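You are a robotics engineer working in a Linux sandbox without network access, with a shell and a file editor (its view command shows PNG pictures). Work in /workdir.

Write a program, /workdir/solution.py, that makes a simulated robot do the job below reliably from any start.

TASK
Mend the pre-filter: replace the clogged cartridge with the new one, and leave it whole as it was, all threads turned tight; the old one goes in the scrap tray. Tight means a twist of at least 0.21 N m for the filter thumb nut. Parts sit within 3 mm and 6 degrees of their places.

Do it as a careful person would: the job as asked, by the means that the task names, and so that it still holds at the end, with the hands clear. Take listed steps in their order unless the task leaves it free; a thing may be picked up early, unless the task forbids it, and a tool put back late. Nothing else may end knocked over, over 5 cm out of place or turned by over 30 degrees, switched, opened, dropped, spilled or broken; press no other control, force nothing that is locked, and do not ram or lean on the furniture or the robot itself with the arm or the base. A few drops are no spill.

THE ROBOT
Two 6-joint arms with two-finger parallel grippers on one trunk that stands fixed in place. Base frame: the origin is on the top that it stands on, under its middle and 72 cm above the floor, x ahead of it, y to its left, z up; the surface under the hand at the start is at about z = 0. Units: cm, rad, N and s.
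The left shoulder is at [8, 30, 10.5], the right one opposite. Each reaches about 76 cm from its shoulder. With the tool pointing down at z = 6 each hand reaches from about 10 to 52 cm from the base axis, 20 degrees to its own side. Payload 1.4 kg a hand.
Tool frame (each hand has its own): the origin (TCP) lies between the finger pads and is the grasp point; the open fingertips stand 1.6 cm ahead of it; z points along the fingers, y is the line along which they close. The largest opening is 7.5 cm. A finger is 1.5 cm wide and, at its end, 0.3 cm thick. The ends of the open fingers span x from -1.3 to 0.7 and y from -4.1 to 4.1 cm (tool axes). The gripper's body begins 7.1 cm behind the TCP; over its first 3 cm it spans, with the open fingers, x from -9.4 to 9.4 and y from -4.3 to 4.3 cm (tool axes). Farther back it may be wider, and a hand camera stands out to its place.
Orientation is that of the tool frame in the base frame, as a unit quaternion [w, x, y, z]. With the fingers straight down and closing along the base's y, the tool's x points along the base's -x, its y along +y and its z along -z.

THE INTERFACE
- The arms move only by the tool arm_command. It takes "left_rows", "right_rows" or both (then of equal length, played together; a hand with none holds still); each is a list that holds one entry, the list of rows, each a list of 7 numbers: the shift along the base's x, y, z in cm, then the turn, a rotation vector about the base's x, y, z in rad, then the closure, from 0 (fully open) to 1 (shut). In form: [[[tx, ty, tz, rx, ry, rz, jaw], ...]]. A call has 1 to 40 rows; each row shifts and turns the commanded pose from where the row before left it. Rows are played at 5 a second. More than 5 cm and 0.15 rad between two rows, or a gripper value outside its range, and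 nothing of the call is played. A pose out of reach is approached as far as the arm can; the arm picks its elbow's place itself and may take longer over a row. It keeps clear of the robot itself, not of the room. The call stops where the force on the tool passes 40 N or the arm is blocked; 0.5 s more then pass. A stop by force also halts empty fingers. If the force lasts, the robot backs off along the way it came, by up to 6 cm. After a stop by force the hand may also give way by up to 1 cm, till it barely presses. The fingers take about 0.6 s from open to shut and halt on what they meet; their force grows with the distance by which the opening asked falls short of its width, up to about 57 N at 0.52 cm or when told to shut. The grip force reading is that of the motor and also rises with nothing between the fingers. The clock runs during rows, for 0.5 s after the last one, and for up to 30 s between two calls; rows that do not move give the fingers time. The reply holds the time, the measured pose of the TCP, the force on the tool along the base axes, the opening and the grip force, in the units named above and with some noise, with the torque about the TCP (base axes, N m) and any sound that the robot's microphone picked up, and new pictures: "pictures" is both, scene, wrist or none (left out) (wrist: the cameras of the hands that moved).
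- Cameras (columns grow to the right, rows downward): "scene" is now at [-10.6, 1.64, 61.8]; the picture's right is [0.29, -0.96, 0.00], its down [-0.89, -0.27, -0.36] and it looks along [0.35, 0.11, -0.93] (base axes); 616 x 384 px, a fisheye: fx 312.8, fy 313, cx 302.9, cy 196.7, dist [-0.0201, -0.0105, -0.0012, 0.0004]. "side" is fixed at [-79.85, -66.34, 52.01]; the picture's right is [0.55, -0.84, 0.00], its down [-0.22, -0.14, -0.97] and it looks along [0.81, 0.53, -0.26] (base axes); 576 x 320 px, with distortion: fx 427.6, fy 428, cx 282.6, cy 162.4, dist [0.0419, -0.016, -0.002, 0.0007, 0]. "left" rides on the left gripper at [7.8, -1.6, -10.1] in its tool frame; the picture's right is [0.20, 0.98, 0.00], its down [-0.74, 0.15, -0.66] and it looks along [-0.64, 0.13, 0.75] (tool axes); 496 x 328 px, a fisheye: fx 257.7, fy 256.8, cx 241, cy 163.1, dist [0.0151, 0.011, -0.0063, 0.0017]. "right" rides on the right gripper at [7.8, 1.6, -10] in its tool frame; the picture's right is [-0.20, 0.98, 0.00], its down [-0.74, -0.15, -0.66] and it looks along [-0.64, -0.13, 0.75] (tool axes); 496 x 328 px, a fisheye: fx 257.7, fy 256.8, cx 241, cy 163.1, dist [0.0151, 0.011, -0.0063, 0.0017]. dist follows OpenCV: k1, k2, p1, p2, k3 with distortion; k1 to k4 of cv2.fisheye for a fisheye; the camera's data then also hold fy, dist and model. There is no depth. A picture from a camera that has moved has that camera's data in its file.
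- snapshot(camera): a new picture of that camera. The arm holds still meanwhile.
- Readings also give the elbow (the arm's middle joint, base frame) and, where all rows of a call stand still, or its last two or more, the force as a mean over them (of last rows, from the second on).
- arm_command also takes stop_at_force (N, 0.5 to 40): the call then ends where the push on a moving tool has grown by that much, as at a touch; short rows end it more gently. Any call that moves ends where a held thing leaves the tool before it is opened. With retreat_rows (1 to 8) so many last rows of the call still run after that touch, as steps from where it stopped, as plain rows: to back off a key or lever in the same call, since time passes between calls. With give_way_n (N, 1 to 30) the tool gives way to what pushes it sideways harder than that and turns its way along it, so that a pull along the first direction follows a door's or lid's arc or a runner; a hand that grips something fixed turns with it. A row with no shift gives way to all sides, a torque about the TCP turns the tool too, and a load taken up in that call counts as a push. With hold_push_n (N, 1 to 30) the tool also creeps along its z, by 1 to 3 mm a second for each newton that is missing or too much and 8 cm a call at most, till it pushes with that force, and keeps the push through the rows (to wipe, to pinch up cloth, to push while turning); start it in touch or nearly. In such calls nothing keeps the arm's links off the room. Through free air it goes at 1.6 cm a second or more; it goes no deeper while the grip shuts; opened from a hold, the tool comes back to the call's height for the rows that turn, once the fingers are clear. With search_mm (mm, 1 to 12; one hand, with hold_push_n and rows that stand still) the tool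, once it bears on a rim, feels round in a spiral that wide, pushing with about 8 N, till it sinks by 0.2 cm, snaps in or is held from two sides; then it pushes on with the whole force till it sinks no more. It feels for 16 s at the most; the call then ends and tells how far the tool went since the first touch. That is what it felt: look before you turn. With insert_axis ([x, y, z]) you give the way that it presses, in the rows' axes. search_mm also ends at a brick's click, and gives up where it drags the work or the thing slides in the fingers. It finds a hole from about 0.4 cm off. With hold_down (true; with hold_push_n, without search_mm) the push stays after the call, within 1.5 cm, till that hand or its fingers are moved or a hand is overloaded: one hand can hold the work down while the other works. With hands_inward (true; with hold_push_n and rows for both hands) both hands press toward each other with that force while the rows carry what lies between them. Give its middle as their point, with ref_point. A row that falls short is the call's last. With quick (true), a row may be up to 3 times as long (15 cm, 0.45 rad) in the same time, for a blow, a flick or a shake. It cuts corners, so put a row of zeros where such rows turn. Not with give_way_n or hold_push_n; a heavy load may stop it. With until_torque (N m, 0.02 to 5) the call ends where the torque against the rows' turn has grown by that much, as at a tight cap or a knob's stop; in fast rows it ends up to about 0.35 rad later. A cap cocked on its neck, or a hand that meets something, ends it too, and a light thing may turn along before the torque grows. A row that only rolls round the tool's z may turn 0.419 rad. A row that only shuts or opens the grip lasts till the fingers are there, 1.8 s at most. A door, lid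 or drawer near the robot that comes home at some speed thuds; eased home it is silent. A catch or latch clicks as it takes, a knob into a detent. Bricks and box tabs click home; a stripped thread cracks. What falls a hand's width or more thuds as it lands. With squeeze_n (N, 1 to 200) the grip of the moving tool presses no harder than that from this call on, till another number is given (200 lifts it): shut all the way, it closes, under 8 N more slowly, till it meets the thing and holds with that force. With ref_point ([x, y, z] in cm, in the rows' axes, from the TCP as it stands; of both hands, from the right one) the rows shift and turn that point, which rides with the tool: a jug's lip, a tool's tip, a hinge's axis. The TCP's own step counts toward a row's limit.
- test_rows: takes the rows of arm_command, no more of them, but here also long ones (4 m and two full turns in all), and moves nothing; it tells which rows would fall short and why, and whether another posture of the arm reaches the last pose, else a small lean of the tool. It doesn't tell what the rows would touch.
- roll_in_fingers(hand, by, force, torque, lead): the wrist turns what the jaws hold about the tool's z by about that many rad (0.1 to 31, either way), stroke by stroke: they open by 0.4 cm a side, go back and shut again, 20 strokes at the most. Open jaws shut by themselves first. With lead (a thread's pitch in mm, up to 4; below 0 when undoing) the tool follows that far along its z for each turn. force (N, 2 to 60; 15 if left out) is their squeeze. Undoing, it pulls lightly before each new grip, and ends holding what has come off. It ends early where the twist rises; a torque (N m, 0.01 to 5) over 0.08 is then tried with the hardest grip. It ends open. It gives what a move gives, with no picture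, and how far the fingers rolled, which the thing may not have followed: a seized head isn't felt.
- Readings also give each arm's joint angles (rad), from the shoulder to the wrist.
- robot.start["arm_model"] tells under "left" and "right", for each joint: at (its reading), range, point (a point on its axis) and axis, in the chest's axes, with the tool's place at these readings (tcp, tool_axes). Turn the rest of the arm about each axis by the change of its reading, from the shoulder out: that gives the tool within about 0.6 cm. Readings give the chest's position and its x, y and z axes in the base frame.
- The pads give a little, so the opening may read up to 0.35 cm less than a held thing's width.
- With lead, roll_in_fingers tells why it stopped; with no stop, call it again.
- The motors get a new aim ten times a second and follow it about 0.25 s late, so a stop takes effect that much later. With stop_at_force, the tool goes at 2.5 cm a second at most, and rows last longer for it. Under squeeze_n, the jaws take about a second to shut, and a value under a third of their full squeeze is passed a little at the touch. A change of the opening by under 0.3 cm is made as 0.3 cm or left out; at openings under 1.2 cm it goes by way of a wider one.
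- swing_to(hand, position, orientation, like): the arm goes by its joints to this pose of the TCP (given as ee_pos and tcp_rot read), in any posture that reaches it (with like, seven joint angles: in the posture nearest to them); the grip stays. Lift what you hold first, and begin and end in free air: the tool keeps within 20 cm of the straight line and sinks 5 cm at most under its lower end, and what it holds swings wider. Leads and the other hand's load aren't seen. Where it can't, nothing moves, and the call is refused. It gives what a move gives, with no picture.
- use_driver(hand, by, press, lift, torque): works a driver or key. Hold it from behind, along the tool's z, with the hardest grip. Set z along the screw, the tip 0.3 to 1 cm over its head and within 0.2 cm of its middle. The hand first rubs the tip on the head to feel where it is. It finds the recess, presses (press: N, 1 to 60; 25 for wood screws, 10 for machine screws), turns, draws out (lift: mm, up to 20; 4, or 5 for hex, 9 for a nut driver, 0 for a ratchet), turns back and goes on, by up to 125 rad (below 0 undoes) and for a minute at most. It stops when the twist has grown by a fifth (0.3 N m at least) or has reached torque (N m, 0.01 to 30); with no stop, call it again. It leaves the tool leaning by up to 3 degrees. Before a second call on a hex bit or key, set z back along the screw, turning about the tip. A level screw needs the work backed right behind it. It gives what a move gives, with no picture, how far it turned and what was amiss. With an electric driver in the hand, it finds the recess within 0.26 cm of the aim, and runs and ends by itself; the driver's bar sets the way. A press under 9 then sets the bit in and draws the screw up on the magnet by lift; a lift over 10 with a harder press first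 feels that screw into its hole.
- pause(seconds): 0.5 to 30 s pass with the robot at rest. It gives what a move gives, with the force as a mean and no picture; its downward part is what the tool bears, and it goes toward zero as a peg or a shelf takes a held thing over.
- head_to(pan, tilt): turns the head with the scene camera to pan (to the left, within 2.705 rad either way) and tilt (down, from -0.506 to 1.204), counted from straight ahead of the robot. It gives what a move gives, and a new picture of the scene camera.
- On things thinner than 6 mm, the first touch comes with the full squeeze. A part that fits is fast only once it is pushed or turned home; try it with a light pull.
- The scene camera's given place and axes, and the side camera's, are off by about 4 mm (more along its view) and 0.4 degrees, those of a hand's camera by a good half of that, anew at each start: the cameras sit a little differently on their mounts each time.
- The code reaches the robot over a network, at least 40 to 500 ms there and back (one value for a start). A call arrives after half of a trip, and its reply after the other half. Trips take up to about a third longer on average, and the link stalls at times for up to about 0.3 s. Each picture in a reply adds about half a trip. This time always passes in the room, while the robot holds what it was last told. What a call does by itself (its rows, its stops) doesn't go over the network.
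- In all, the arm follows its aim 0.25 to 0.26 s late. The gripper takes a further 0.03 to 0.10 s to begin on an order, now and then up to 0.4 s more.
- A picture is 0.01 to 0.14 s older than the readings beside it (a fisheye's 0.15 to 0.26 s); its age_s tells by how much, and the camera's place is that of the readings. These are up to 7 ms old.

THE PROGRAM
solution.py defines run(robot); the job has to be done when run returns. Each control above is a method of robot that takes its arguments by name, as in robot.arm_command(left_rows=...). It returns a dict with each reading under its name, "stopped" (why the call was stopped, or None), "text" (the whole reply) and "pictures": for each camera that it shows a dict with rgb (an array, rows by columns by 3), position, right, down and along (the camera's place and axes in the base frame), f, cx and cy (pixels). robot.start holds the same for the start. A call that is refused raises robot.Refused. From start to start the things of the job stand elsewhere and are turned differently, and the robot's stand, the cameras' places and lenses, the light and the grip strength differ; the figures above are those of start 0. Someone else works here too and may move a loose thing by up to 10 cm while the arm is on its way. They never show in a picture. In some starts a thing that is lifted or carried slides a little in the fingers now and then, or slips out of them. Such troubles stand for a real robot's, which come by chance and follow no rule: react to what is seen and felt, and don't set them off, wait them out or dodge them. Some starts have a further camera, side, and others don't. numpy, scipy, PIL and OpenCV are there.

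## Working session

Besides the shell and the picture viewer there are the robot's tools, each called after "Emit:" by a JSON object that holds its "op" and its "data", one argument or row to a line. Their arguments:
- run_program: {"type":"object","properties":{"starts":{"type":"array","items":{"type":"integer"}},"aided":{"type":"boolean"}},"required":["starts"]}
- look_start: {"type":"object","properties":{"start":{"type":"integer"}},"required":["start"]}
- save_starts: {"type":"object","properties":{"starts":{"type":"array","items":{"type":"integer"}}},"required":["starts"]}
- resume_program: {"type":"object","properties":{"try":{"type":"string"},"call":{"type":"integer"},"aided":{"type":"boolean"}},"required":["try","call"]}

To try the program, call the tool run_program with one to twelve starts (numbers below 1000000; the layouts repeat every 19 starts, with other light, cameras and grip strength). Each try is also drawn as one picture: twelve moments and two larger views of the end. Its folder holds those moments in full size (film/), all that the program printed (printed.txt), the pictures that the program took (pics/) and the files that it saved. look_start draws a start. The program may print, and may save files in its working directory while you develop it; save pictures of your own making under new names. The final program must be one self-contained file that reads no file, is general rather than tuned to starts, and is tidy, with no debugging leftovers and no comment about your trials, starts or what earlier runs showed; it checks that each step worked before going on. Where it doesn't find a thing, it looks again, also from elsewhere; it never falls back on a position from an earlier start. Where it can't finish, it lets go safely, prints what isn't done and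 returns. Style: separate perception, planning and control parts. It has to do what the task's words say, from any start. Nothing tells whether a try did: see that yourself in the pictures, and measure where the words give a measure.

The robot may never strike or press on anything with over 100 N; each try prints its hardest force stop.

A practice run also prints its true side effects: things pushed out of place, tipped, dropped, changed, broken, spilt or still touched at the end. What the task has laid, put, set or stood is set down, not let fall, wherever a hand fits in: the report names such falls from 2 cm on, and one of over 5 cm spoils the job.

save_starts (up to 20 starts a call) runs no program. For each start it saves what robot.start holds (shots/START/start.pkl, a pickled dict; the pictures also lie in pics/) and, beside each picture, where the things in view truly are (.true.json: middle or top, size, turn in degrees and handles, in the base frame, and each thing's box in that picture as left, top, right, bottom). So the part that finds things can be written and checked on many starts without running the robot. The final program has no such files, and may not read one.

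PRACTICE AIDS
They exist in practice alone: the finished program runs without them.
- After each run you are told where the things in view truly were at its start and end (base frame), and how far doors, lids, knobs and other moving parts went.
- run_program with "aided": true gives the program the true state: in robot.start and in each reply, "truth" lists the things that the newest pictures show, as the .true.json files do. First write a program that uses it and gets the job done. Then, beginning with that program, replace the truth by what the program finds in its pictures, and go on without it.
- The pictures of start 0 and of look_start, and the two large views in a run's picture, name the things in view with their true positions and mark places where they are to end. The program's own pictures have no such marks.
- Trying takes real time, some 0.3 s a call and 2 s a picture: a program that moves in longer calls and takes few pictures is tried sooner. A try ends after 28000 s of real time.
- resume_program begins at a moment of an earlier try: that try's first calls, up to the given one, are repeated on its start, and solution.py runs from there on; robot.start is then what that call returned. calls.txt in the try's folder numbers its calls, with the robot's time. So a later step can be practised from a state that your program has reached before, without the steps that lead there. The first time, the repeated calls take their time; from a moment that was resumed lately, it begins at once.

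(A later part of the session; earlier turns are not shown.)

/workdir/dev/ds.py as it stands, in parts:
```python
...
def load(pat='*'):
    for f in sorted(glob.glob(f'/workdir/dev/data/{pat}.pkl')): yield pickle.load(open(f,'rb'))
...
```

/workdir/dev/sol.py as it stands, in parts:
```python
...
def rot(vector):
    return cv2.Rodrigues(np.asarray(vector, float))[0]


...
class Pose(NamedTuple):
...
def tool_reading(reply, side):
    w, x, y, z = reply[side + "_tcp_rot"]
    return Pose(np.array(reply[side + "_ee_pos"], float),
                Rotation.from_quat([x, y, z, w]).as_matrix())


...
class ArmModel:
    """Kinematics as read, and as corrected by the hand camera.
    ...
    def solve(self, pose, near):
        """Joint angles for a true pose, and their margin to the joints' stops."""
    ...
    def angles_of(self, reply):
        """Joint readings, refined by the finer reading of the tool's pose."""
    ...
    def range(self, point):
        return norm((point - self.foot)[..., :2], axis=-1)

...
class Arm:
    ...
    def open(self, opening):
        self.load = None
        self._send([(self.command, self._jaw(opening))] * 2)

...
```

```bash
cd /workdir; cat dev/tail.py dev/build.py dev/ed.py dev/show.sh dev/ds.py; ls dev dev/data runs | head -120
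```

```text
# ------------------------------------------------------------------ development only
import pickle as _pk, os as _os, traceback as _tb, time as _time, json as _json
np.set_printoptions(linewidth=220, suppress=True, precision=2)
_run = run
_TN = {'cap': 'rod cap', 'thumb nut': 'filter thumb nut', 'cover': 'filter cover', 'barrel': 'filter barrel', 'seal': 'cartridge seal',
       'clogged cartridge': 'clogged cartridge', 'new cartridge': 'new cartridge', 'base': 'water filter base', 'scrap': 'scrap tray'}
class _Log:
    """Logs every call; first replays an old log up to the moment of a resume."""
    def __init__(s, robot, old=None):
        s.robot = robot; s.Refused = robot.Refused if robot else RuntimeError; s.old = old or []; s.log = [s.old[0] if old else robot.start]; s.start = s.log[0]; s.t = 0; s.truth = {}; s.note(s.start)
    def note(s, r):
        s.t = r.get('time', s.t)
        for x in r.get('truth') or []:
            if 'centre' in x: s.truth[x['name']] = x
    def __getattr__(s, name):
        def call(**kw):
            n = len(s.log)
            if n < len(s.old):
                r = s.old[n]
                if r['call'][0] != name: print('!! replay mismatch', n, name, r['call'][0])
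            elif s.robot is None: raise SystemExit
            else:
                try: r = getattr(s.robot, name)(**kw)
                except s.robot.Refused as e: r = {'refused': str(e), 'text': 'refused ' + str(e)}
                r['call'] = (name, kw)
            s.log.append(r); s.note(r)
            x = [l for l in r['text'].split('\n') if not l.startswith(('left_', 'right_', 'chest', 'head pan', 'time')) and 'joints allow' not in l and l.strip()]
            if name == 'test_rows': x = [l[:150] for l in x if 'would fall short' in r['text']][:2]
            if x or r.get('stopped'): print(f'      #{n} t={s.t} {name}', r.get('stopped') or '', *x)
            if 'refused' in r: raise s.Refused(r['refused'])
            return r
        return call
_S = {}
def _true(name):
    x = _S['R'].truth.get(_TN[name])
    return None if x is None else np.array([*x['centre'][:2], x['foot_top_z'][0]])
def _fmt(v):
    if isinstance(v, Part): return v.name
    if isinstance(v, Pose): return f'{v.at}'
    if isinstance(v, Fit): return f'{v.pose.at} s{v.support:.2f} n{v.count}'
    if isinstance(v, (float, np.floating)): return f'{v:.2f}'
    if isinstance(v, (tuple, list)): return '(' + ' '.join(_fmt(x) for x in v[:4]) + ')'
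    if isinstance(v, (Picture, dict)) or callable(v): return ''
    return str(v)
def _rel(job, name, at):
    a, b = _true(name), _true('base')
    if a is None or b is None or job.base is None: return ''
    return f" vs truth(rel) {(at - job.base.at - (a - b)) * 10} mm tilt {_S['R'].truth[_TN[name]]['tilt']}"
def _wrap(cls, name, after=None, before=False):
    f = getattr(cls, name) if cls else globals()[name]
    def g(*a, **k):
        R = _S['R']; args = ' '.join(_fmt(x) for x in (a[1:] if cls else a))
        if before: print(f'== #{len(R.log)} t={R.t} {name} {args}')
        r = f(*a, **k)
        if after: print(f'   #{len(R.log) - 1} t={R.t} {name} {args} -> {_fmt(r)} {after(r, *a, **k)}')
        return r
    setattr(cls, name, g) if cls else globals().__setitem__(name, g)
for _n in ('survey', 'calibrate', 'stow', 'unscrew', 'discard', 'mount', 'screw_down', 'check', 'leave', 'recover'):
    if hasattr(Job, _n): _wrap(Job, _n, before=True)
_wrap(Job, 'survey', lambda r, j: f"{j.arm.side} base {j.base.at} {np.degrees(j.base.yaw):.0f} true {_true('base')} new {j.loose[NEW].at} {_true('new cartridge')} scrap {j.scrap_tray.at} {_true('scrap')}")
_wrap(Job, 'calibrate', lambda r, j: f"err {j.model.errors[:3]} {np.degrees(j.model.errors[3:])} mount {j.model.mount.at - j.model.drawn_mount.at} s{j.model.mount_support:.2f} wood {j.arm.wood}")
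_wrap(ArmModel, 'calibrate', lambda r, *a: '') if 0 else None
_cal = ArmModel.calibrate
def _cal2(s, v, *a):
    r = _cal(s, v, *a); print(f'      calib {len(v)} {r[0]} misfit {r[1] * 10:.2f} mm'); return r
ArmModel.calibrate = _cal2
_bf = best_fit
def best_fit(picture, shape, guess, radius, *a, **k):
    f = _bf(picture, shape, guess, radius, *a, **k)
    if picture.rgb.shape[1] < 600 and len(shape) and (radius > NEAR or not hasattr(shape[0], 'radius') or len(shape) == 1): print(f"      #{len(_S['R'].log) - 1} fit r{radius} d {f.pose.at - guess.at} s{f.support:.2f} n{f.count}")
    return f
_wrap(Job, 'locate_filter', lambda r, j: f"{j.base.at} true {_true('base')}")
_wrap(Job, 'locate_part', lambda r, j, p: f"{j.loose[p].at}" + _rel(j, p.name, j.loose[p].at))
_wrap(Job, 'locate_scrap_tray', lambda r, j: f"{j.scrap_tray.at}" + _rel(j, 'scrap', j.scrap_tray.at))
_wrap(Job, 'measure_grasp', lambda r, j, *a: f"{j.grasp.at} w {j.arm.width}" + _rel(j, j.held.name, j.held_pose.at))
_wrap(Job, 'grip_axes', lambda r, j, p, s, t: f"pitch {np.arccos(-r[2, 2]):.2f} turn {wrap(tool_yaw(r) - j.model.bearing(s.at)):.2f}".replace('\n', '')) if 0 else None
_ga = Job.grip_axes
def _ga2(j, p, s, t):
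    r = _ga(j, p, s, t); print(f"   grip {p.name} pitch {np.arccos(-r[2, 2]):.2f} turn {wrap(tool_yaw(r) - j.model.bearing(s.at)):.2f} from {s.at} to {t.at}"); return r
Job.grip_axes = _ga2
_wrap(Job, 'pick', lambda r, j, *a: f"{j.grasp.at} w {j.arm.width}")
_wrap(Job, 'release', lambda r, j: f"{[p.name[:3] for p in j.stack]} {list(j.loose.values())[-1].at if j.loose else ''}")
_wrap(Job, 'recover', lambda r, j: f"{[p.name[:3] for p in j.stack]} { {k.name[:3]: v.at for k, v in j.loose.items()} }")
_wrap(Job, 'slide_down', lambda r, j: f"rest {(j.held_pose.at[2] - j.held.seat) * 10:.1f} off {(j.held_pose.at - j.base.at)[:2] * 10}")
_pe = Arm.peck
def _pe2(a, top, d):
    _pe(a, top, d); j = _S['job']; Y = rot(tool_yaw(top.axes) * UP)
    print(f"      #{len(_S['R'].log) - 1} peck level {j.level * 10:.1f} off {((j.held_pose.at - j.base.at) @ Y)[:2] * 10} drift {((a.pose.at - top.at) @ Y)[:2] * 10} F {a.reply[a.side + '_contact_force']} w {a.width}")
Arm.peck = _pe2
_ti = Trouble.__init__
def _ti2(s, *a): _ti(s, *a); print(f"!! #{len(_S['R'].log) - 1} t={_S['R'].t} TROUBLE", *a)
Trouble.__init__ = _ti2
_sh = see_held
def see_held(picture, part, guess, unsure):
    f = picture.fit(part.shape, guess, np.array([0.3, 0.08, unsure, 0.01, 0.02, 0.0]))
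    print(f"      held fit d {guess.inner(f.pose.at) * 10} s{f.support:.2f} n{f.count}")
    return _sh(picture, part, guess, unsure)
_wrap(Job, 'reach_nut', lambda r, j, *a: '')
_wrap(Job, 'tighten', lambda r, j, *a: ' '.join(str(int(100 * x.get(j.arm.side + '_ft_torque', [0] * 3)[2])) for x in _S['R'].log[-24:]))
_wrap(Arm, 'settle', lambda r, a, g, *x, **k: f"err {(a.pose.at - g.at) * 10}")
_wrap(Arm, 'feel', lambda r, a, g, *x, **k: f"moved {(a.pose.at - g.at) * 10} F {a.reply[a.side + '_contact_force']} w {a.width}")
_wrap(Arm, 'shut', lambda r, a, *x: f"w {a.width}")
_st = Arm.stroke
def _st2(a, *x, **k):
    _st(a, *x, **k); print(f"      stroke t={_S['R'].t} {a.pose.at} w {a.width} T {a.twist}")
Job_init = Job.__init__
def _init(j, r): Job_init(j, r); _S['job'] = j
Job.__init__ = _init
Arm.stroke = _st2
def run(robot, old=None):
    if robot and robot.start['time'] > 0.5:
        old = _pk.load(open(open('/workdir/dev/resume.txt').read().strip() + '/log.pkl', 'rb'))
        old = old[:1 + min(i for i, r in enumerate(old) if r.get('text') == robot.start['text'])]
    R = _S['R'] = _Log(robot, old)
    try: _run(R)
    except Exception: _tb.print_exc(file=__import__('sys').stdout)
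    finally:
        print('calls', len(R.log), 'time', R.t)
        if robot: _pk.dump(R.log, open('log.pkl', 'wb'))
import glob,sys
s=''.join(open(f).read() for f in sorted(glob.glob('/workdir/src/*.py')))
open('/workdir/dev/sol.py','w').write(s)
if len(sys.argv)>1:
    tail='' if sys.argv[1]=='final' else open(f'/workdir/dev/{sys.argv[1]}.py').read()
    open('/workdir/solution.py','w').write(s+tail)
def sub(f,a,b,n=1):
    f='/workdir/src/'+f; s=open(f).read(); assert a in s,(f,a); open(f,'w').write(s.replace(a,b,n))
def between(f,a,b,new):
    f='/workdir/src/'+f; s=open(f).read(); i=s.index(a); j=s.index(b,i+1) if b else len(s); open(f,'w').write(s[:i]+new+s[j:])
#!/bin/bash
# show.sh run start from to [width]
awk -v a=$3 -v b=$4 '{if(match($0,/#[0-9]+/)){n=substr($0,RSTART+1,RLENGTH-1)+0} if(n>=a&&n<=b)print}' /workdir/runs/$1_start$2/printed.txt | sed 's/; the commanded pose.*//; s/^ *//; s/ -> None//' | cut -c1-${5:-170}
import pickle,glob,numpy as np
import sol
from sol import *
np.set_printoptions(linewidth=220,suppress=True,precision=2)
PARTS={p.name:p for p in (CAP,NUT,COVER,BARREL,SEAL,OLD,NEW)}; PARTS['thumb nut~']=LOOSE_NUT
TN={'cap':'rod cap','thumb nut':'filter thumb nut','cover':'filter cover','barrel':'filter barrel','seal':'cartridge seal','clogged cartridge':'clogged cartridge','new cartridge':'new cartridge','base':'water filter base','scrap':'scrap tray'}
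def true(e,name):
    x=e['truth'].get(TN[name]); return None if x is None else np.array([*x['centre'][:2],x['foot_top_z'][0]])
def load(pat='*'):
    for f in sorted(glob.glob(f'/workdir/dev/data/{pat}.pkl')): yield pickle.load(open(f,'rb'))
class FakeRobot:
    def __init__(s,st): s.start=st
def arm_at(D,e,model=None):
    a=D.get('_arm') or Arm(FakeRobot(D['start']),D['side']); D['_arm']=a
    a.read=e['angles']; a.play=np.zeros(6); a.reply={a.side+'_grip_width':e['width']}; a.wood=D['wood']
    if model: a.model=model
    else: a.model.errors=e['errors']; a.model.mount=Pose(*e['mount'])
    return a
def stack(e): return [PARTS[n] for n in e['stack']]
dev:
__pycache__
a1.py
b1.py
b2.py
ba.py
build.py
c1.py
c2.py
c3.py
c4.py
cal_start0.npy
cal_start2.npy
cam.py
data
ds.py
dump.py
e20.py
ed.py
edge.py
em.py
em2.py
em3.py
exp.py
f1.py
f2.py
f3.py
f4.py
g1.py
gauge.py
kin.py
lib.py
lib2.py
lm.py
mont.py
n1.py
n2.py
o1.py
r1.py
s1.py
sfm.py
show.sh
sol.py
src_014
t1.py
t2.py
t20.py
t21.py
t22.py
t23.py
t24.py
t25.py
t3.py
t4.py
t5.py
t6.py
t7.py
t8.py
t9.py
tail.py
v1.py
v2.py
v3.py
v4.py
viz.py

dev/data:
014_19.pkl
014_20.pkl
014_23.pkl
014_24.pkl
014_25.pkl
014_26.pkl
014_30.pkl
014_34.pkl
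014_35.pkl
014_37.pkl
obs.pk
sol014_plain.py
sol_014.py
sol_015.py

runs:
002_start0
003_start0
003_start17
003_start2
004_start0
005_start0
005_start2
006_start0
006_start2
006_start3
007_start0
007_start2
008_start12
008_start3
009_start0
010_start0
011_start0
012_start0
013_start0
013_start1
013_start6
014_start19
014_start20
014_start23
014_start24
014_start25
014_start26
014_start28
014_start29
014_start30
014_start34
014_start35
014_start37
015_start20
015_start23
015_start25
015_start26
```

```bash
cd /workdir; for s in 20 23 25 26 28 29 30 34 35; do echo == $s; grep '^!!' runs/015_start$s/printed.txt | cut -c1-200; tail -3 runs/015_start$s/printed.txt | cut -c1-200; done
```

```text
== 20
!! #279 t=523.8 TROUBLE the arm cannot get there
!! #438 t=819.9 TROUBLE the filter was not found
!! #494 t=937.4 TROUBLE the filter was not found
!! #523 t=982.8 TROUBLE the part slipped out of the fingers
!! #543 t=1009.2 TROUBLE the cover was not found
== #544 t=1009.2 recover 
   #545 t=1011.5 recover  -> None ['new', 'sea', 'bar'] {'cap': array([ 21.95, -53.11,   0.08]), 'thu': array([ 11.4 , -55.65,   0.16]), 'clo': array([ 20.11, -39.19,   0.75]), 'cov': array([  2.44, -
calls 547 time 1014.0
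== 23
!! #270 t=465.1 TROUBLE the new cartridge does not reach its seat
!! #504 t=880.1 TROUBLE the fingers missed the thumb nut
!! #522 t=900.6 TROUBLE the fingers missed the thumb nut
== #596 t=988.1 recover 
   #597 t=990.2 recover  -> None ['new', 'sea', 'bar', 'cov', 'thu', 'cap'] {'clo': array([ 8.87, 49.27,  0.46])}
calls 599 time 993.9
== 25
!! #277 t=382.1 TROUBLE the scrap tray was not found
!! #333 t=412.2 TROUBLE the clogged cartridge was not found
!! #389 t=437.3 TROUBLE the clogged cartridge was not found
!! #445 t=462.2 TROUBLE the clogged cartridge was not found
== #446 t=462.2 recover 
   #447 t=488.6 recover  -> None [] {'new': array([20.11, 29.65,  0.5 ]), 'cap': array([26.86, 14.35, -0.2 ]), 'thu': array([32.31, 23.74, -0.27]), 'cov': array([23.8 ,  4.53, -0.13]), 'bar': array([3
calls 450 time 499.8
== 26
== #551 t=902.5 recover 
   #552 t=904.6 recover  -> None ['new', 'sea', 'bar', 'cov', 'thu', 'cap'] {'clo': array([ 21.04, -26.52,   0.68])}
calls 554 time 910.2
== 28
!! #116 t=246.0 TROUBLE the fingers missed the thumb nut
!! #134 t=272.3 TROUBLE the arm was stopped: stopped in row 8 (left hand): the held thing left the tool; the commanded pose is now the measured one
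== #537 t=953.6 recover 
   #538 t=955.9 recover  -> None ['new', 'sea', 'bar', 'cov', 'thu', 'cap'] {'clo': array([20.54, -8.15,  0.48])}
calls 540 time 961.5
== 29
!! #110 t=231.3 TROUBLE the arm was stopped: stopped in row 8 (left hand): the held thing left the tool; the commanded pose is now the measured one
!! #124 t=251.4 TROUBLE the arm was stopped: stopped in row 9 (left hand): the held thing left the tool; the commanded pose is now the measured one
!! #138 t=272.4 TROUBLE the arm was stopped: stopped in row 10 (left hand): the held thing left the tool; the commanded pose is now the measured one
!! #152 t=293.5 TROUBLE the arm was stopped: stopped in row 9 (left hand): the held thing left the tool; the commanded pose is now the measured one
== #153 t=293.5 recover 
   #154 t=296.1 recover  -> None ['clo', 'sea', 'bar', 'cov', 'thu'] {'new': array([20.52, 43.56,  0.5 ]), 'cap': array([10.4 ,  3.32,  0.2 ])}
calls 156 time 302.0
== 30
!! #212 t=378.7 TROUBLE the arm cannot carry the clogged cartridge to its place
!! #217 t=384.9 TROUBLE the arm cannot carry the clogged cartridge to its place
!! #222 t=390.3 TROUBLE the arm cannot carry the clogged cartridge to its place
!! #227 t=396.2 TROUBLE the arm cannot carry the clogged cartridge to its place
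== #228 t=396.2 recover 
   #229 t=399.5 recover  -> None ['clo'] {'new': array([19.6 , 19.33,  0.5 ]), 'cap': array([31.67, 21.41, -0.07]), 'thu': array([31.93, 32.29,  0.02]), 'cov': array([28.9 , 42.36,  0.1 ]), 'bar': arr
calls 231 time 405.2
== 34
!! #294 t=635.1 TROUBLE the new cartridge does not reach its seat
!! #315 t=672.4 TROUBLE the arm cannot get there
!! #325 t=681.4 TROUBLE the arm cannot get there
!! #335 t=690.4 TROUBLE the arm cannot get there
!! #339 t=695.9 TROUBLE the arm cannot get there
!! #345 t=704.8 TROUBLE the arm cannot get there
!! #347 t=707.3 TROUBLE the arm cannot get there
!! #349 t=709.9 TROUBLE the arm cannot get there
!! #349 t=709.9 TROUBLE the arm cannot get there
The hand could not be taken away: the arm cannot get there.
calls 350 time 709.9
== 35
!! #115 t=240.8 TROUBLE the arm was stopped: stopped in row 1 (left hand): the held thing left the tool; the commanded pose is now the measured one
!! #132 t=265.2 TROUBLE the arm was stopped: stopped in row 8 (left hand): the held thing left the tool; the commanded pose is now the measured one
== #529 t=949.6 recover 
   #530 t=952.0 recover  -> None ['new', 'sea', 'bar', 'cov', 'thu', 'cap'] {'clo': array([ 23.67, -23.43,   0.66])}
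calls 532 time 958.0
```

```bash
cd /workdir; dev/show.sh 015 25 205 280 260 | head -70
```

```text
#207 t=356.1 settle [ 9.96 14.16  8.2 ] 0.12 err [ 0.53 -0.31 -0.16]
#208 t=358.1 shut 30.00 w 3.38
#209 t=362.2 pick clogged cartridge ([ 23.96 -19.91   0.4 ] 3.00) [2.3  0.   4.64] w 3.38
#212 fit r2.5 d [-0.19 -0.07  0.28] s0.80 n52
#212 t=368.0 locate_scrap_tray  [ 23.43 -19.04   0.28] vs truth(rel) [ 0.69 -2.    2.77] mm tilt 0
#220 t=378.8 feel [ 22.95 -17.68   7.18] -3.60 0.40 -> True moved [ -5.5   -2.55 -15.38] F [1.9, -1.9, 8.2] w 3.38
#223 t=382.1 release  [] [ 22.39 -17.91   0.46]
#224 t=382.1 test_rows  left hand would fall short: row 5 (row 5: joint 4 at its end (1 is at the shoulder); short by 0.4 cm and 0.0 rad; another posture of the arm reaches t
#225 t=382.1 test_rows  left hand would fall short: row 5 (row 5: joint 4 at its end (1 is at the shoulder); short by 0.4 cm and 0.0 rad; another posture of the arm reaches t
#226 t=382.1 test_rows  left hand would fall short: row 5 (row 5: joint 4 at its end (1 is at the shoulder); short by 0.4 cm and 0.0 rad; another posture of the arm reaches t
#227 t=382.1 test_rows  left hand would fall short: row 5 (row 5: joint 4 at its end (1 is at the shoulder); short by 0.4 cm and 0.0 rad; another posture of the arm reaches t
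#228 t=382.1 test_rows  left hand would fall short: row 5 (row 5: joint 4 at its end (1 is at the shoulder); short by 0.4 cm and 0.0 rad; another posture of the arm reaches t
#229 t=382.1 test_rows  left hand would fall short: row 5 (row 5: joint 4 at its end (1 is at the shoulder); short by 0.4 cm and 0.0 rad; another posture of the arm reaches t
#230 t=382.1 test_rows  left hand would fall short: row 5 (row 5: joint 4 at its end (1 is at the shoulder); short by 0.4 cm and 0.0 rad; another posture of the arm reaches t
#231 t=382.1 test_rows  left hand would fall short: row 5 (row 5: joint 4 at its end (1 is at the shoulder); short by 0.4 cm and 0.0 rad; another posture of the arm reaches t
#232 t=382.1 test_rows  left hand would fall short: row 5 (row 5: joint 4 at its end (1 is at the shoulder); short by 0.4 cm and 0.0 rad; another posture of the arm reaches t
#233 t=382.1 test_rows  left hand would fall short: row 5 (row 5: joint 4 at its end (1 is at the shoulder); short by 0.4 cm and 0.0 rad; another posture of the arm reaches t
#234 t=382.1 test_rows  left hand would fall short: row 5 (row 5: joint 4 at its end (1 is at the shoulder); short by 0.4 cm and 0.0 rad; another posture of the arm reaches t
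#235 t=382.1 test_rows  left hand would fall short: row 5 (row 5: joint 4 at its end (1 is at the shoulder); short by 0.4 cm and 0.0 rad; another posture of the arm reaches t
#236 t=382.1 test_rows  left hand would fall short: row 5 (row 5: joint 4 at its end (1 is at the shoulder); short by 0.4 cm and 0.0 rad; another posture of the arm reaches t
#237 t=382.1 test_rows  left hand would fall short: row 5 (row 5: joint 4 at its end (1 is at the shoulder); short by 0.4 cm and 0.0 rad; another posture of the arm reaches t
#238 t=382.1 test_rows  left hand would fall short: row 5 (row 5: joint 4 at its end (1 is at the shoulder); short by 0.4 cm and 0.0 rad; another posture of the arm reaches t
#239 t=382.1 test_rows  left hand would fall short: row 5 (row 5: joint 4 at its end (1 is at the shoulder); short by 0.4 cm and 0.0 rad; another posture of the arm reaches t
#240 t=382.1 test_rows  left hand would fall short: row 5 (row 5: joint 4 at its end (1 is at the shoulder); short by 0.4 cm and 0.0 rad; another posture of the arm reaches t
#241 t=382.1 test_rows  left hand would fall short: row 5 (row 5: joint 4 at its end (1 is at the shoulder); short by 0.4 cm and 0.0 rad; another posture of the arm reaches t
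#242 t=382.1 test_rows  left hand would fall short: row 5 (row 5: joint 4 at its end (1 is at the shoulder); short by 0.4 cm and 0.0 rad; another posture of the arm reaches t
#243 t=382.1 test_rows  left hand would fall short: row 5 (row 5: joint 4 at its end (1 is at the shoulder); short by 0.4 cm and 0.0 rad; another posture of the arm reaches t
#244 t=382.1 test_rows  left hand would fall short: row 5 (row 5: joint 4 at its end (1 is at the shoulder); short by 0.4 cm and 0.0 rad; another posture of the arm reaches t
#245 t=382.1 test_rows  left hand would fall short: row 5 (row 5: joint 4 at its end (1 is at the shoulder); short by 0.4 cm and 0.0 rad; another posture of the arm reaches t
#246 t=382.1 test_rows  left hand would fall short: row 5 (row 5: joint 4 at its end (1 is at the shoulder); short by 0.4 cm and 0.0 rad; another posture of the arm reaches t
#247 t=382.1 test_rows  left hand would fall short: row 5 (row 5: joint 4 at its end (1 is at the shoulder); short by 0.4 cm and 0.0 rad; another posture of the arm reaches t
#248 t=382.1 test_rows  left hand would fall short: row 5 (row 5: joint 4 at its end (1 is at the shoulder); short by 0.4 cm and 0.0 rad; another posture of the arm reaches t
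#249 t=382.1 test_rows  left hand would fall short: row 5 (row 5: joint 4 at its end (1 is at the shoulder); short by 0.4 cm and 0.0 rad; another posture of the arm reaches t
#250 t=382.1 test_rows  left hand would fall short: row 5 (row 5: joint 4 at its end (1 is at the shoulder); short by 0.4 cm and 0.0 rad; another posture of the arm reaches t
#251 t=382.1 test_rows  left hand would fall short: row 5 (row 5: joint 4 at its end (1 is at the shoulder); short by 0.4 cm and 0.0 rad; another posture of the arm reaches t
#252 t=382.1 test_rows  left hand would fall short: row 5 (row 5: joint 4 at its end (1 is at the shoulder); short by 0.4 cm and 0.0 rad; another posture of the arm reaches t
#253 t=382.1 test_rows  left hand would fall short: row 5 (row 5: joint 4 at its end (1 is at the shoulder); short by 0.4 cm and 0.0 rad; another posture of the arm reaches t
#254 t=382.1 test_rows  left hand would fall short: row 5 (row 5: joint 4 at its end (1 is at the shoulder); short by 0.4 cm and 0.0 rad; another posture of the arm reaches t
#255 t=382.1 test_rows  left hand would fall short: row 5 (row 5: joint 4 at its end (1 is at the shoulder); short by 0.4 cm and 0.0 rad; another posture of the arm reaches t
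#256 t=382.1 test_rows  left hand would fall short: row 5 (row 5: joint 4 at its end (1 is at the shoulder); short by 0.4 cm and 0.0 rad; another posture of the arm reaches t
#257 t=382.1 test_rows  left hand would fall short: row 5 (row 5: joint 4 at its end (1 is at the shoulder); short by 0.4 cm and 0.0 rad; another posture of the arm reaches t
#258 t=382.1 test_rows  left hand would fall short: row 5 (row 5: joint 4 at its end (1 is at the shoulder); short by 0.4 cm and 0.0 rad; another posture of the arm reaches t
#259 t=382.1 test_rows  left hand would fall short: row 5 (row 5: joint 4 at its end (1 is at the shoulder); short by 0.4 cm and 0.0 rad; another posture of the arm reaches t
#260 t=382.1 test_rows  left hand would fall short: row 5 (row 5: joint 4 at its end (1 is at the shoulder); short by 0.4 cm and 0.0 rad; another posture of the arm reaches t
#261 t=382.1 test_rows  left hand would fall short: row 5 (row 5: joint 4 at its end (1 is at the shoulder); short by 0.4 cm and 0.0 rad; another posture of the arm reaches t
#262 t=382.1 test_rows  left hand would fall short: row 5 (row 5: joint 4 at its end (1 is at the shoulder); short by 0.4 cm and 0.0 rad; another posture of the arm reaches t
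#263 t=382.1 test_rows  left hand would fall short: row 5 (row 5: joint 4 at its end (1 is at the shoulder); short by 0.4 cm and 0.0 rad; another posture of the arm reaches t
#264 t=382.1 test_rows  left hand would fall short: row 5, 15, 16 (row 5: joint 4 at its end (1 is at the shoulder); short by 0.4 cm and 0.0 rad; no clear posture reaches the
#265 t=382.1 test_rows  left hand would fall short: row 5 (row 5: joint 4 at its end (1 is at the shoulder); short by 0.4 cm and 0.0 rad; another posture of the arm reaches t
#266 t=382.1 test_rows  left hand would fall short: row 5, 17, 18, 19 (row 5: joint 4 at its end (1 is at the shoulder); short by 0.4 cm and 0.0 rad; another posture of the a
#267 t=382.1 test_rows  left hand would fall short: row 5 (row 5: joint 4 at its end (1 is at the shoulder); short by 0.4 cm and 0.0 rad; another posture of the arm reaches t
#268 t=382.1 test_rows  left hand would fall short: row 5, 20, 21, 22, 23, 24, 25 (row 5: joint 4 at its end (1 is at the shoulder); short by 0.4 cm and 0.0 rad; no clear pos
#269 t=382.1 test_rows  left hand would fall short: row 5 (row 5: joint 4 at its end (1 is at the shoulder); short by 0.4 cm and 0.0 rad; another posture of the arm reaches t
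#270 t=382.1 test_rows  left hand would fall short: row 5 (row 5: joint 4 at its end (1 is at the shoulder); short by 0.4 cm and 0.0 rad; another posture of the arm reaches t
#271 t=382.1 test_rows  left hand would fall short: row 5 (row 5: joint 4 at its end (1 is at the shoulder); short by 0.4 cm and 0.0 rad; another posture of the arm reaches t
#272 t=382.1 test_rows  left hand would fall short: row 5 (row 5: joint 4 at its end (1 is at the shoulder); short by 0.4 cm and 0.0 rad; another posture of the arm reaches t
#273 t=382.1 test_rows  left hand would fall short: row 5 (row 5: joint 4 at its end (1 is at the shoulder); short by 0.4 cm and 0.0 rad; another posture of the arm reaches t
#274 t=382.1 test_rows  left hand would fall short: row 5 (row 5: joint 4 at its end (1 is at the shoulder); short by 0.4 cm and 0.0 rad; another posture of the arm reaches t
#275 t=382.1 test_rows  left hand would fall short: row 5 (row 5: joint 4 at its end (1 is at the shoulder); short by 0.4 cm and 0.0 rad; another posture of the arm reaches t
#276 t=382.1 test_rows  left hand would fall short: row 5 (row 5: joint 4 at its end (1 is at the shoulder); short by 0.4 cm and 0.0 rad; another posture of the arm reaches t
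#277 t=382.1 test_rows  left hand would fall short: row 5 (row 5: joint 4 at its end (1 is at the shoulder); short by 0.4 cm and 0.0 rad; another posture of the arm reaches t
!! #277 t=382.1 TROUBLE the scrap tray was not found
== #278 t=382.1 recover 
#279 t=412.2 recover  [] {'new': array([20.11, 29.65,  0.5 ]), 'cap': array([26.86, 14.35, -0.2 ]), 'thu': array([32.31, 23.74, -0.27]), 'cov': array([23.8 ,  4.53, -0.13]), 'bar': array([32.83, 38.11, -0.21]), 'sea': array([13.97, -2.11, -0.  ]), 'clo': array
== #280 t=412.2 discard 
#280 t=412.2 test_rows  left hand would fall short: row 5 (row 5: joint 4 at its end (1 is at the shoulder); short by 0.3 cm and 0.0 rad; another posture of the arm reaches t
```

```bash
cd /workdir; dev/show.sh 015 20 240 300 200 | head -80; cat dev/dump.py dev/viz.py dev/lm.py
```

```text
#242 t=444.3 settle [18.2   4.47  5.6 ] 0.12 err [0.26 0.69 6.11]
#245 fit r2.5 d [-0.04 -0.02  0.  ] s0.77 n103
#245 t=449.1 locate_part new cartridge [18.16  4.45  0.8 ] vs truth(rel) [-4.01  0.92  3.03] mm tilt 0
grip new cartridge pitch 0.20 turn 0.00 from [18.16  4.45  0.8 ] to [ 19.86 -17.74   3.  ]
#253 t=457.4 settle [18.16  4.45  5.6 ] 0.12 err [-0.74 -0.72  2.91]
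#254 t=459.9 shut 30.00 w 3.5
#255 t=462.2 pick new cartridge ([ 19.86 -17.74   3.  ] 10.90) [ 0.96 -0.    5.  ] w 3.5
#258 fit r2.5 d [ 0.11 -0.08  0.01] s0.63 n91
#258 t=468.6 locate_filter  [ 19.88 -17.76   0.  ] true [ 19.3 -18.1   0. ]
#261 t=473.2 feel [ 19.83 -17.81  18.99] -0.10 1.00 -> False moved [2.9  1.2  1.64] F [1.7, 0.8, 2.2] w 3.5
#262 peck level 5.1 off [2.94 2.91] drift [ 0.48 -0.63] F [1.0, -0.6, 10.7] w 3.5
held fit d [3.07 0.55 0.22] s0.59 n114
#264 t=479.0 measure_grasp 0.03 [0.79 0.05 5.54] w 3.5 vs truth(rel) [-0.97  1.03  0.31] mm tilt 0
#265 peck level 0.0 off [ 2.33 -0.57] drift [ 1.76 -1.19] F [1.6, 2.1, 2.9] w 3.5
#266 peck level -2.1 off [0.82 0.08] drift [ 1.67 -0.98] F [1.8, -1.0, 1.3] w 3.5
#267 peck level -0.9 off [-0.34  0.17] drift [ 1.22 -1.16] F [2.8, 1.5, 2.1] w 3.5
#268 peck level -1.6 off [0.84 1.83] drift [ 1.28 -0.41] F [2.1, -0.2, 2.7] w 3.5
#269 peck level -0.0 off [2.86 0.72] drift [ 1.71 -0.76] F [1.7, 0.6, 3.0] w 3.5
#270 peck level 0.2 off [ 0.38 -1.71] drift [ 1.14 -1.22] F [1.9, 0.4, 2.8] w 3.5
#271 peck level -1.2 off [-0.75  1.26] drift [ 0.9  -0.94] F [1.2, 0.6, 1.7] w 3.5
#272 peck level -0.7 off [0.73 0.9 ] drift [ 0.74 -0.79] F [2.5, 0.6, 2.2] w 3.5
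#273 peck level -0.5 off [ 0.68 -0.26] drift [ 0.12 -0.11] F [1.6, 0.6, 2.6] w 3.5
#274 peck level -0.0 off [ 1.95 -1.28] drift [ 0.67 -0.36] F [2.3, 0.3, 3.4] w 3.5
#275 peck level -0.1 off [-1.47 -0.75] drift [ 0.39 -0.59] F [1.5, -0.3, 0.9] w 3.5
#276 peck level 0.2 off [2.65 1.14] drift [ 0.8  -0.26] F [1.5, 0.1, 2.7] w 3.5
#277 peck level 0.0 off [ 3.15 -0.41] drift [ 0.25 -0.25] F [2.0, 1.0, 1.7] w 3.5
#278 t=522.9 arm_command  right hand out of reach, approached as far as the arm can: row 4 (row 4: joint 4 at its end (1 is at the shoulder); short by 0.6 cm and 0.017 rad)
!! #279 t=523.8 TROUBLE the arm cannot get there
== #280 t=523.8 recover 
#281 t=524.6 snapshot  taken
#288 t=535.4 feel [26.79 -4.82  7.18] -3.60 0.40 -> True moved [ -4.26   3.66 -15.68] F [0.6, 1.2, 8.7] w 3.5
#291 t=539.1 release  [] [26.61 -4.17  0.03]
#291 t=539.1 recover  [] {'cap': array([ 21.95, -53.11,   0.08]), 'thu': array([ 11.4 , -55.65,   0.16]), 'cov': array([  1.11, -55.67,   0.26]), 'bar': array([ 8.8 , -7.31,  0.08]), 'sea': array([ 32
== #292 t=539.1 mount new cartridge
#294 fit r2.5 d [-0.2  -0.09  0.14] s0.82 n104
#294 t=543.5 locate_part new cartridge [26.41 -4.26  0.17] vs truth(rel) [-3.74  2.05  1.7 ] mm tilt 0
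grip new cartridge pitch 0.20 turn -0.45 from [26.41 -4.26  0.17] to [ 19.88 -17.76   3.  ]
"""Replays logs with the solution that made them and keeps what each picture and touch needs."""
import pickle,sys,io,contextlib,copy,os,importlib.util,numpy as np
run=sys.argv[1]
for st in sys.argv[2:]:
    spec=importlib.util.spec_from_file_location('S',f'/workdir/dev/data/sol_{run}.py'); S=importlib.util.module_from_spec(spec); spec.loader.exec_module(S)
    L=pickle.load(open(f'../runs/{run}_start{st}/log.pkl','rb')); D={'pics':[],'touch':[],'start':L[0],'sight':None,'st':st}
    P=lambda p: None if p is None else (p.at,p.axes)
    def state(j):
        a=j.arm; R=S._S['R']
        return dict(i=len(R.log)-1,angles=a.angles.copy(),read=a.read.copy(),width=a.width,stack=[p.name+('~' if p is S.LOOSE_NUT else '') for p in j.stack],held=j.held and j.held.name,grasp=P(j.grasp),base=P(j.base),loose={k.name:P(v) for k,v in j.loose.items()},
            truth=copy.deepcopy(R.truth),fresh=[t['name'] for t in R.log[-1].get('truth') or []],errors=j.model.errors.copy(),mount=P(j.model.mount),F=a.reply[a.side+'_contact_force'])
    sh=S.Arm.shoot
    def shoot(a):
        d=sh(a); fr=sys._getframe(1); names=[]
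        while fr: names.append(fr.f_code.co_name); fr=fr.f_back
        why=[n for n in names if n in('measure_grasp','locate_part','locate_filter','locate_scrap_tray','sight_filter','sight_gap')]
        fr=sys._getframe(1); part=None
        while fr:
            if fr.f_code.co_name=='locate_part': part=fr.f_locals['part'].name
            fr=fr.f_back
        D['pics'].append(dict(state(S._S['job']),data=d,why=why[0] if why else '',part=part)); return d
    S.Arm.shoot=shoot
    fe=S.Arm.feel
    def feel(a,*x):
        r=fe(a,*x); fr=sys._getframe(1); names=[]
        while fr: names.append(fr.f_code.co_name); fr=fr.f_back
        D['touch'].append(dict(state(S._S['job']),hit=r,why=[n for n in names if n in('set_down','thread_on','unscrew')][0],scrap='discard' in names)); return r
    S.Arm.feel=feel
    ca=S.ArmModel.calibrate
    def cal(m,v,lm,sp): D['sight']=([(s.angles,P(s.pose),s.weight,s.height) for s in v],lm,sp); return ca(m,v,lm,sp)
    S.ArmModel.calibrate=cal
    out=io.StringIO()
    with contextlib.redirect_stdout(out):
        try: S.run(None,old=L)
        except SystemExit: pass
    j=S._S['job']; D['side']=j.arm and j.arm.side; D['wood']=j.arm and j.arm.wood; D['tablewood']=j.table.wood
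    print(st,len(D['pics']),len(D['touch']),'mismatch' in out.getvalue(),flush=True)
    pickle.dump(D,open(f'data/{run}_{st}.pkl','wb'))
import numpy as np, cv2
import sol
from lm import sheet
np.set_printoptions(linewidth=220,suppress=True,precision=2)
def overlay(pic,items,S=2,crop=None,mask=True):
    im=np.clip(pic.rgb*(150,115,70) if pic.rgb.mean()<5 else pic.rgb,0,255).astype(np.uint8)
    im=cv2.resize(im,None,fx=S,fy=S,interpolation=cv2.INTER_CUBIC)
    if mask:
        m=cv2.resize(pic.clear,None,fx=S,fy=S,interpolation=cv2.INTER_NEAREST)==0; im[m]=im[m]*.8+(0,25,0)
    for k,it in enumerate(items):
        shape,pose=it[:2]; rows=sol.outline(shape,pose,pic.pose.at,it[2] if len(it)>2 else ())
        for u in pic.project(pose.outer(rows[:,0])):
            x,y=np.round((u+.5)*S-.5).astype(int)
            if 0<=x<im.shape[1]-1 and 0<=y<im.shape[0]-1: im[y:y+2,x:x+2]=[(255,0,0),(0,255,0),(255,0,255),(0,255,255)][k%4]
    if crop: im=im[int(crop[1]*S):int(crop[3]*S),int(crop[0]*S):int(crop[2]*S)]
    return im
import sys,pickle,numpy as np,cv2
from PIL import Image, ImageDraw
def sheet(ims,labels=None,cols=4,scale=1.,out='/workdir/tmp/m.png'):
    P=[]
    for i,a in enumerate(ims):
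        im=Image.fromarray(np.ascontiguousarray(a).astype(np.uint8)).convert('RGB')
        if scale!=1: im=im.resize((int(im.width*scale),int(im.height*scale)),Image.BICUBIC)
        if labels: ImageDraw.Draw(im).text((3,3),str(labels[i]),fill=(255,255,0))
        P.append(im)
    w=max(i.width for i in P);h=max(i.height for i in P)
    W=Image.new('RGB',(w*min(cols,len(P)),h*((len(P)+cols-1)//cols)))
    for i,im in enumerate(P): W.paste(im,(w*(i%cols),h*(i//cols)))
    W.save(out)
if __name__=='__main__':
    L=pickle.load(open(sys.argv[1],'rb')); idx=[int(x) for x in sys.argv[2].split(',')]
    sheet([list(L[i]['pictures'].values())[0]['rgb'] for i in idx],[f"{i} {L[i].get('what')}" for i in idx],int(sys.argv[3]) if len(sys.argv)>3 else 4,float(sys.argv[4]) if len(sys.argv)>4 else 1,sys.argv[5] if len(sys.argv)>5 else '/workdir/tmp/m.png')
```

```bash
cd /workdir/dev; cat > q1.py <<'E'
import pickle,numpy as np,sol
from sol import *
np.set_printoptions(linewidth=220,suppress=True,precision=3)
L=pickle.load(open('../runs/015_start25/log.pkl','rb'))
m=ArmModel(L[0],'left'); print(m.limits.T); print(L[0]['arm_model']['left']['range'])
for i in (220,221,222,223): print(i,L[i]['left_joint angles'],L[i]['left_ee_pos'])
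print(L[224]['text'])
rows=np.array(L[224]['call'][1]['left_rows'][0]); 
p=tool_reading(L[223],'left'); a=m.angles_of(L[223])
for r in rows[:9]:
    p=Pose(p.at+r[:3],rot(r[3:6])@p.axes); a,mg=m.solve(p,a); print(p.at,a,mg)
L=pickle.load(open('../runs/015_start20/log.pkl','rb'))
m=ArmModel(L[0],'right'); print(m.limits.T)
for i in range(258,280): print(i,L[i].get('right_joint angles'),L[i].get('right_ee_pos'))
print(L[278]['text'])
E
python q1.py
```

```text
[[-2.583 -1.536  0.035 -1.536  0.035 -2.059]
 [ 3.019  2.059  3.054  1.536  3.107  2.059]]
[[-2.58309, 3.01942], [-1.53589, 2.05949], [0.0, 0.0], [0.03491, 3.05433], [-1.53589, 1.53589], [0.03491, 3.10669], [-2.05949, 2.05949]]
220 [1.257, 0.688, 0.0, 1.175, 0.812, 1.576, 0.056] [21.59, -18.39, 6.15]
221 [1.257, 0.688, 0.0, 1.175, 0.812, 1.576, 0.056] [21.6, -18.4, 6.21]
222 [1.257, 0.688, 0.0, 1.173, 0.813, 1.578, 0.056] [21.57, -18.43, 6.21]
223 [1.255, 0.695, 0.0, 0.979, 0.988, 1.576, 0.052] [21.77, -18.63, 10.89]
left hand would fall short: row 5 (row 5: joint 4 at its end (1 is at the shoulder); short by 0.4 cm and 0.0 rad; another posture of the arm reaches the last pose)
[ 22.042 -18.496  13.534] [1.245 0.715 0.841 1.099 1.567 0.052] 0.437116201996798
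[ 22.066 -18.497  15.753] [1.245 0.77  0.651 1.233 1.567 0.051] 0.3029048489566408
[ 22.083 -18.502  17.2  ] [1.244 0.853 0.435 1.367 1.567 0.051] 0.16932521730524464
[ 22.091 -18.507  17.759] [1.244 0.939 0.24  1.473 1.567 0.051] -0.17725486418425396
[ 22.093 -18.507  17.981] [1.244 0.935 0.24  1.474 1.566 0.051] -1.7140663420777358
[ 21.642 -16.218  17.95 ] [1.238 0.789 0.503 1.414 1.566 0.05 ] 0.121971706488335
[ 21.335 -14.736  17.931] [1.234 0.726 0.611 1.404 1.566 0.05 ] 0.13208332770595965
[ 21.214 -14.168  17.925] [1.232 0.705 0.645 1.404 1.566 0.05 ] 0.13200546388351686
[ 21.165 -13.941  17.922] [1.232 0.697 0.658 1.404 1.566 0.049] 0.13173019291978405
[[-2.583 -1.536  0.035 -1.536  0.035 -2.059]
 [ 3.019  2.059  3.054  1.536  3.107  2.059]]
258 [0.422, -0.496, 0.0, 1.881, 1.466, 1.471, -0.787] [21.51, -24.6, 19.96]
259 None None
260 [0.677, -0.272, 0.0, 1.778, 1.491, 1.555, -0.106] [20.24, -18.8, 19.08]
261 [0.677, -0.272, 0.0, 1.78, 1.489, 1.555, -0.106] [20.26, -18.77, 19.04]
262 [0.698, -0.328, 0.0, 1.84, 1.436, 1.56, -0.084] [19.84, -18.66, 18.54]
263 [0.693, -0.269, 0.0, 1.763, 1.503, 1.562, -0.084] [20.07, -18.62, 19.41]
264 [0.693, -0.269, 0.0, 1.761, 1.504, 1.562, -0.084] [20.04, -18.65, 19.43]
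265 [0.693, -0.311, 0.0, 1.827, 1.459, 1.574, -0.089] [19.89, -19.04, 18.56]
266 [0.693, -0.312, 0.0, 1.836, 1.457, 1.571, -0.091] [19.77, -19.08, 18.36]
267 [0.693, -0.319, 0.0, 1.836, 1.461, 1.569, -0.091] [19.67, -19.17, 18.47]
268 [0.703, -0.312, 0.0, 1.834, 1.459, 1.574, -0.086] [19.66, -18.95, 18.41]
269 [0.7, -0.309, 0.0, 1.826, 1.459, 1.574, -0.086] [19.86, -18.91, 18.56]
270 [0.686, -0.319, 0.0, 1.833, 1.463, 1.571, -0.098] [19.82, -19.25, 18.57]
271 [0.698, -0.319, 0.0, 1.836, 1.463, 1.571, -0.086] [19.58, -19.11, 18.44]
272 [0.7, -0.316, 0.0, 1.833, 1.461, 1.573, -0.087] [19.7, -19.04, 18.49]
273 [0.695, -0.321, 0.0, 1.836, 1.457, 1.573, -0.091] [19.74, -19.14, 18.5]
274 [0.689, -0.314, 0.0, 1.829, 1.461, 1.573, -0.098] [19.91, -19.11, 18.55]
275 [0.688, -0.325, 0.0, 1.836, 1.464, 1.569, -0.098] [19.63, -19.31, 18.54]
276 [0.703, -0.312, 0.0, 1.827, 1.459, 1.576, -0.084] [19.81, -18.9, 18.58]
277 [0.691, -0.307, 0.0, 1.824, 1.461, 1.571, -0.094] [19.96, -18.97, 18.56]
278 [0.682, -0.274, 0.0, 1.763, 1.52, 1.569, -0.098] [19.94, -19.22, 19.5]
279 [0.682, -0.274, 0.0, 1.763, 1.522, 1.571, -0.096] [19.92, -19.22, 19.5]
time: 522.9
left_ee_pos: [13.34, 50.16, 19.76]
left_tcp_rot: [0.133, -0.556, 0.814, 0.1]
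left_contact_force: [-0.6, 0.1, -0.5]
left_ft_torque: [0.03, -0.04, 0.01]
left_grip_width: 7.5
left_grip_force: 0.1
left_joint angles: [-1.211, -0.314, 0.0, 1.791, 1.33, 1.581, -0.016]
left_elbow: [3.78, 24.29, 35.59]
right_ee_pos: [19.94, -19.22, 19.5]
right_tcp_rot: [0.064, -0.379, 0.923, 0.02]
right_contact_force: [-0.7, -0.1, -2.8]
right_ft_torque: [0.02, 0.02, -0.01]
right_grip_width: 3.5
right_grip_force: 26.2
right_joint angles: [0.682, -0.274, 0.0, 1.763, 1.52, 1.569, -0.098]
right_elbow: [2.0, -33.29, 35.9]
right hand out of reach, approached as far as the arm can: row 4 (row 4: joint 4 at its end (1 is at the shoulder); short by 0.6 cm and 0.017 rad)
right joints allow a turn about the tool's z of: [0.873, -0.698]
chest position: [0.01, 0.01, 10.5]
chest axes: [[1.0, 0.0, 0.0], [0.0, 1.0, 0.0], [0.0, 0.0, 1.0]]
head pan, tilt: [-0.002, 1.199]
```

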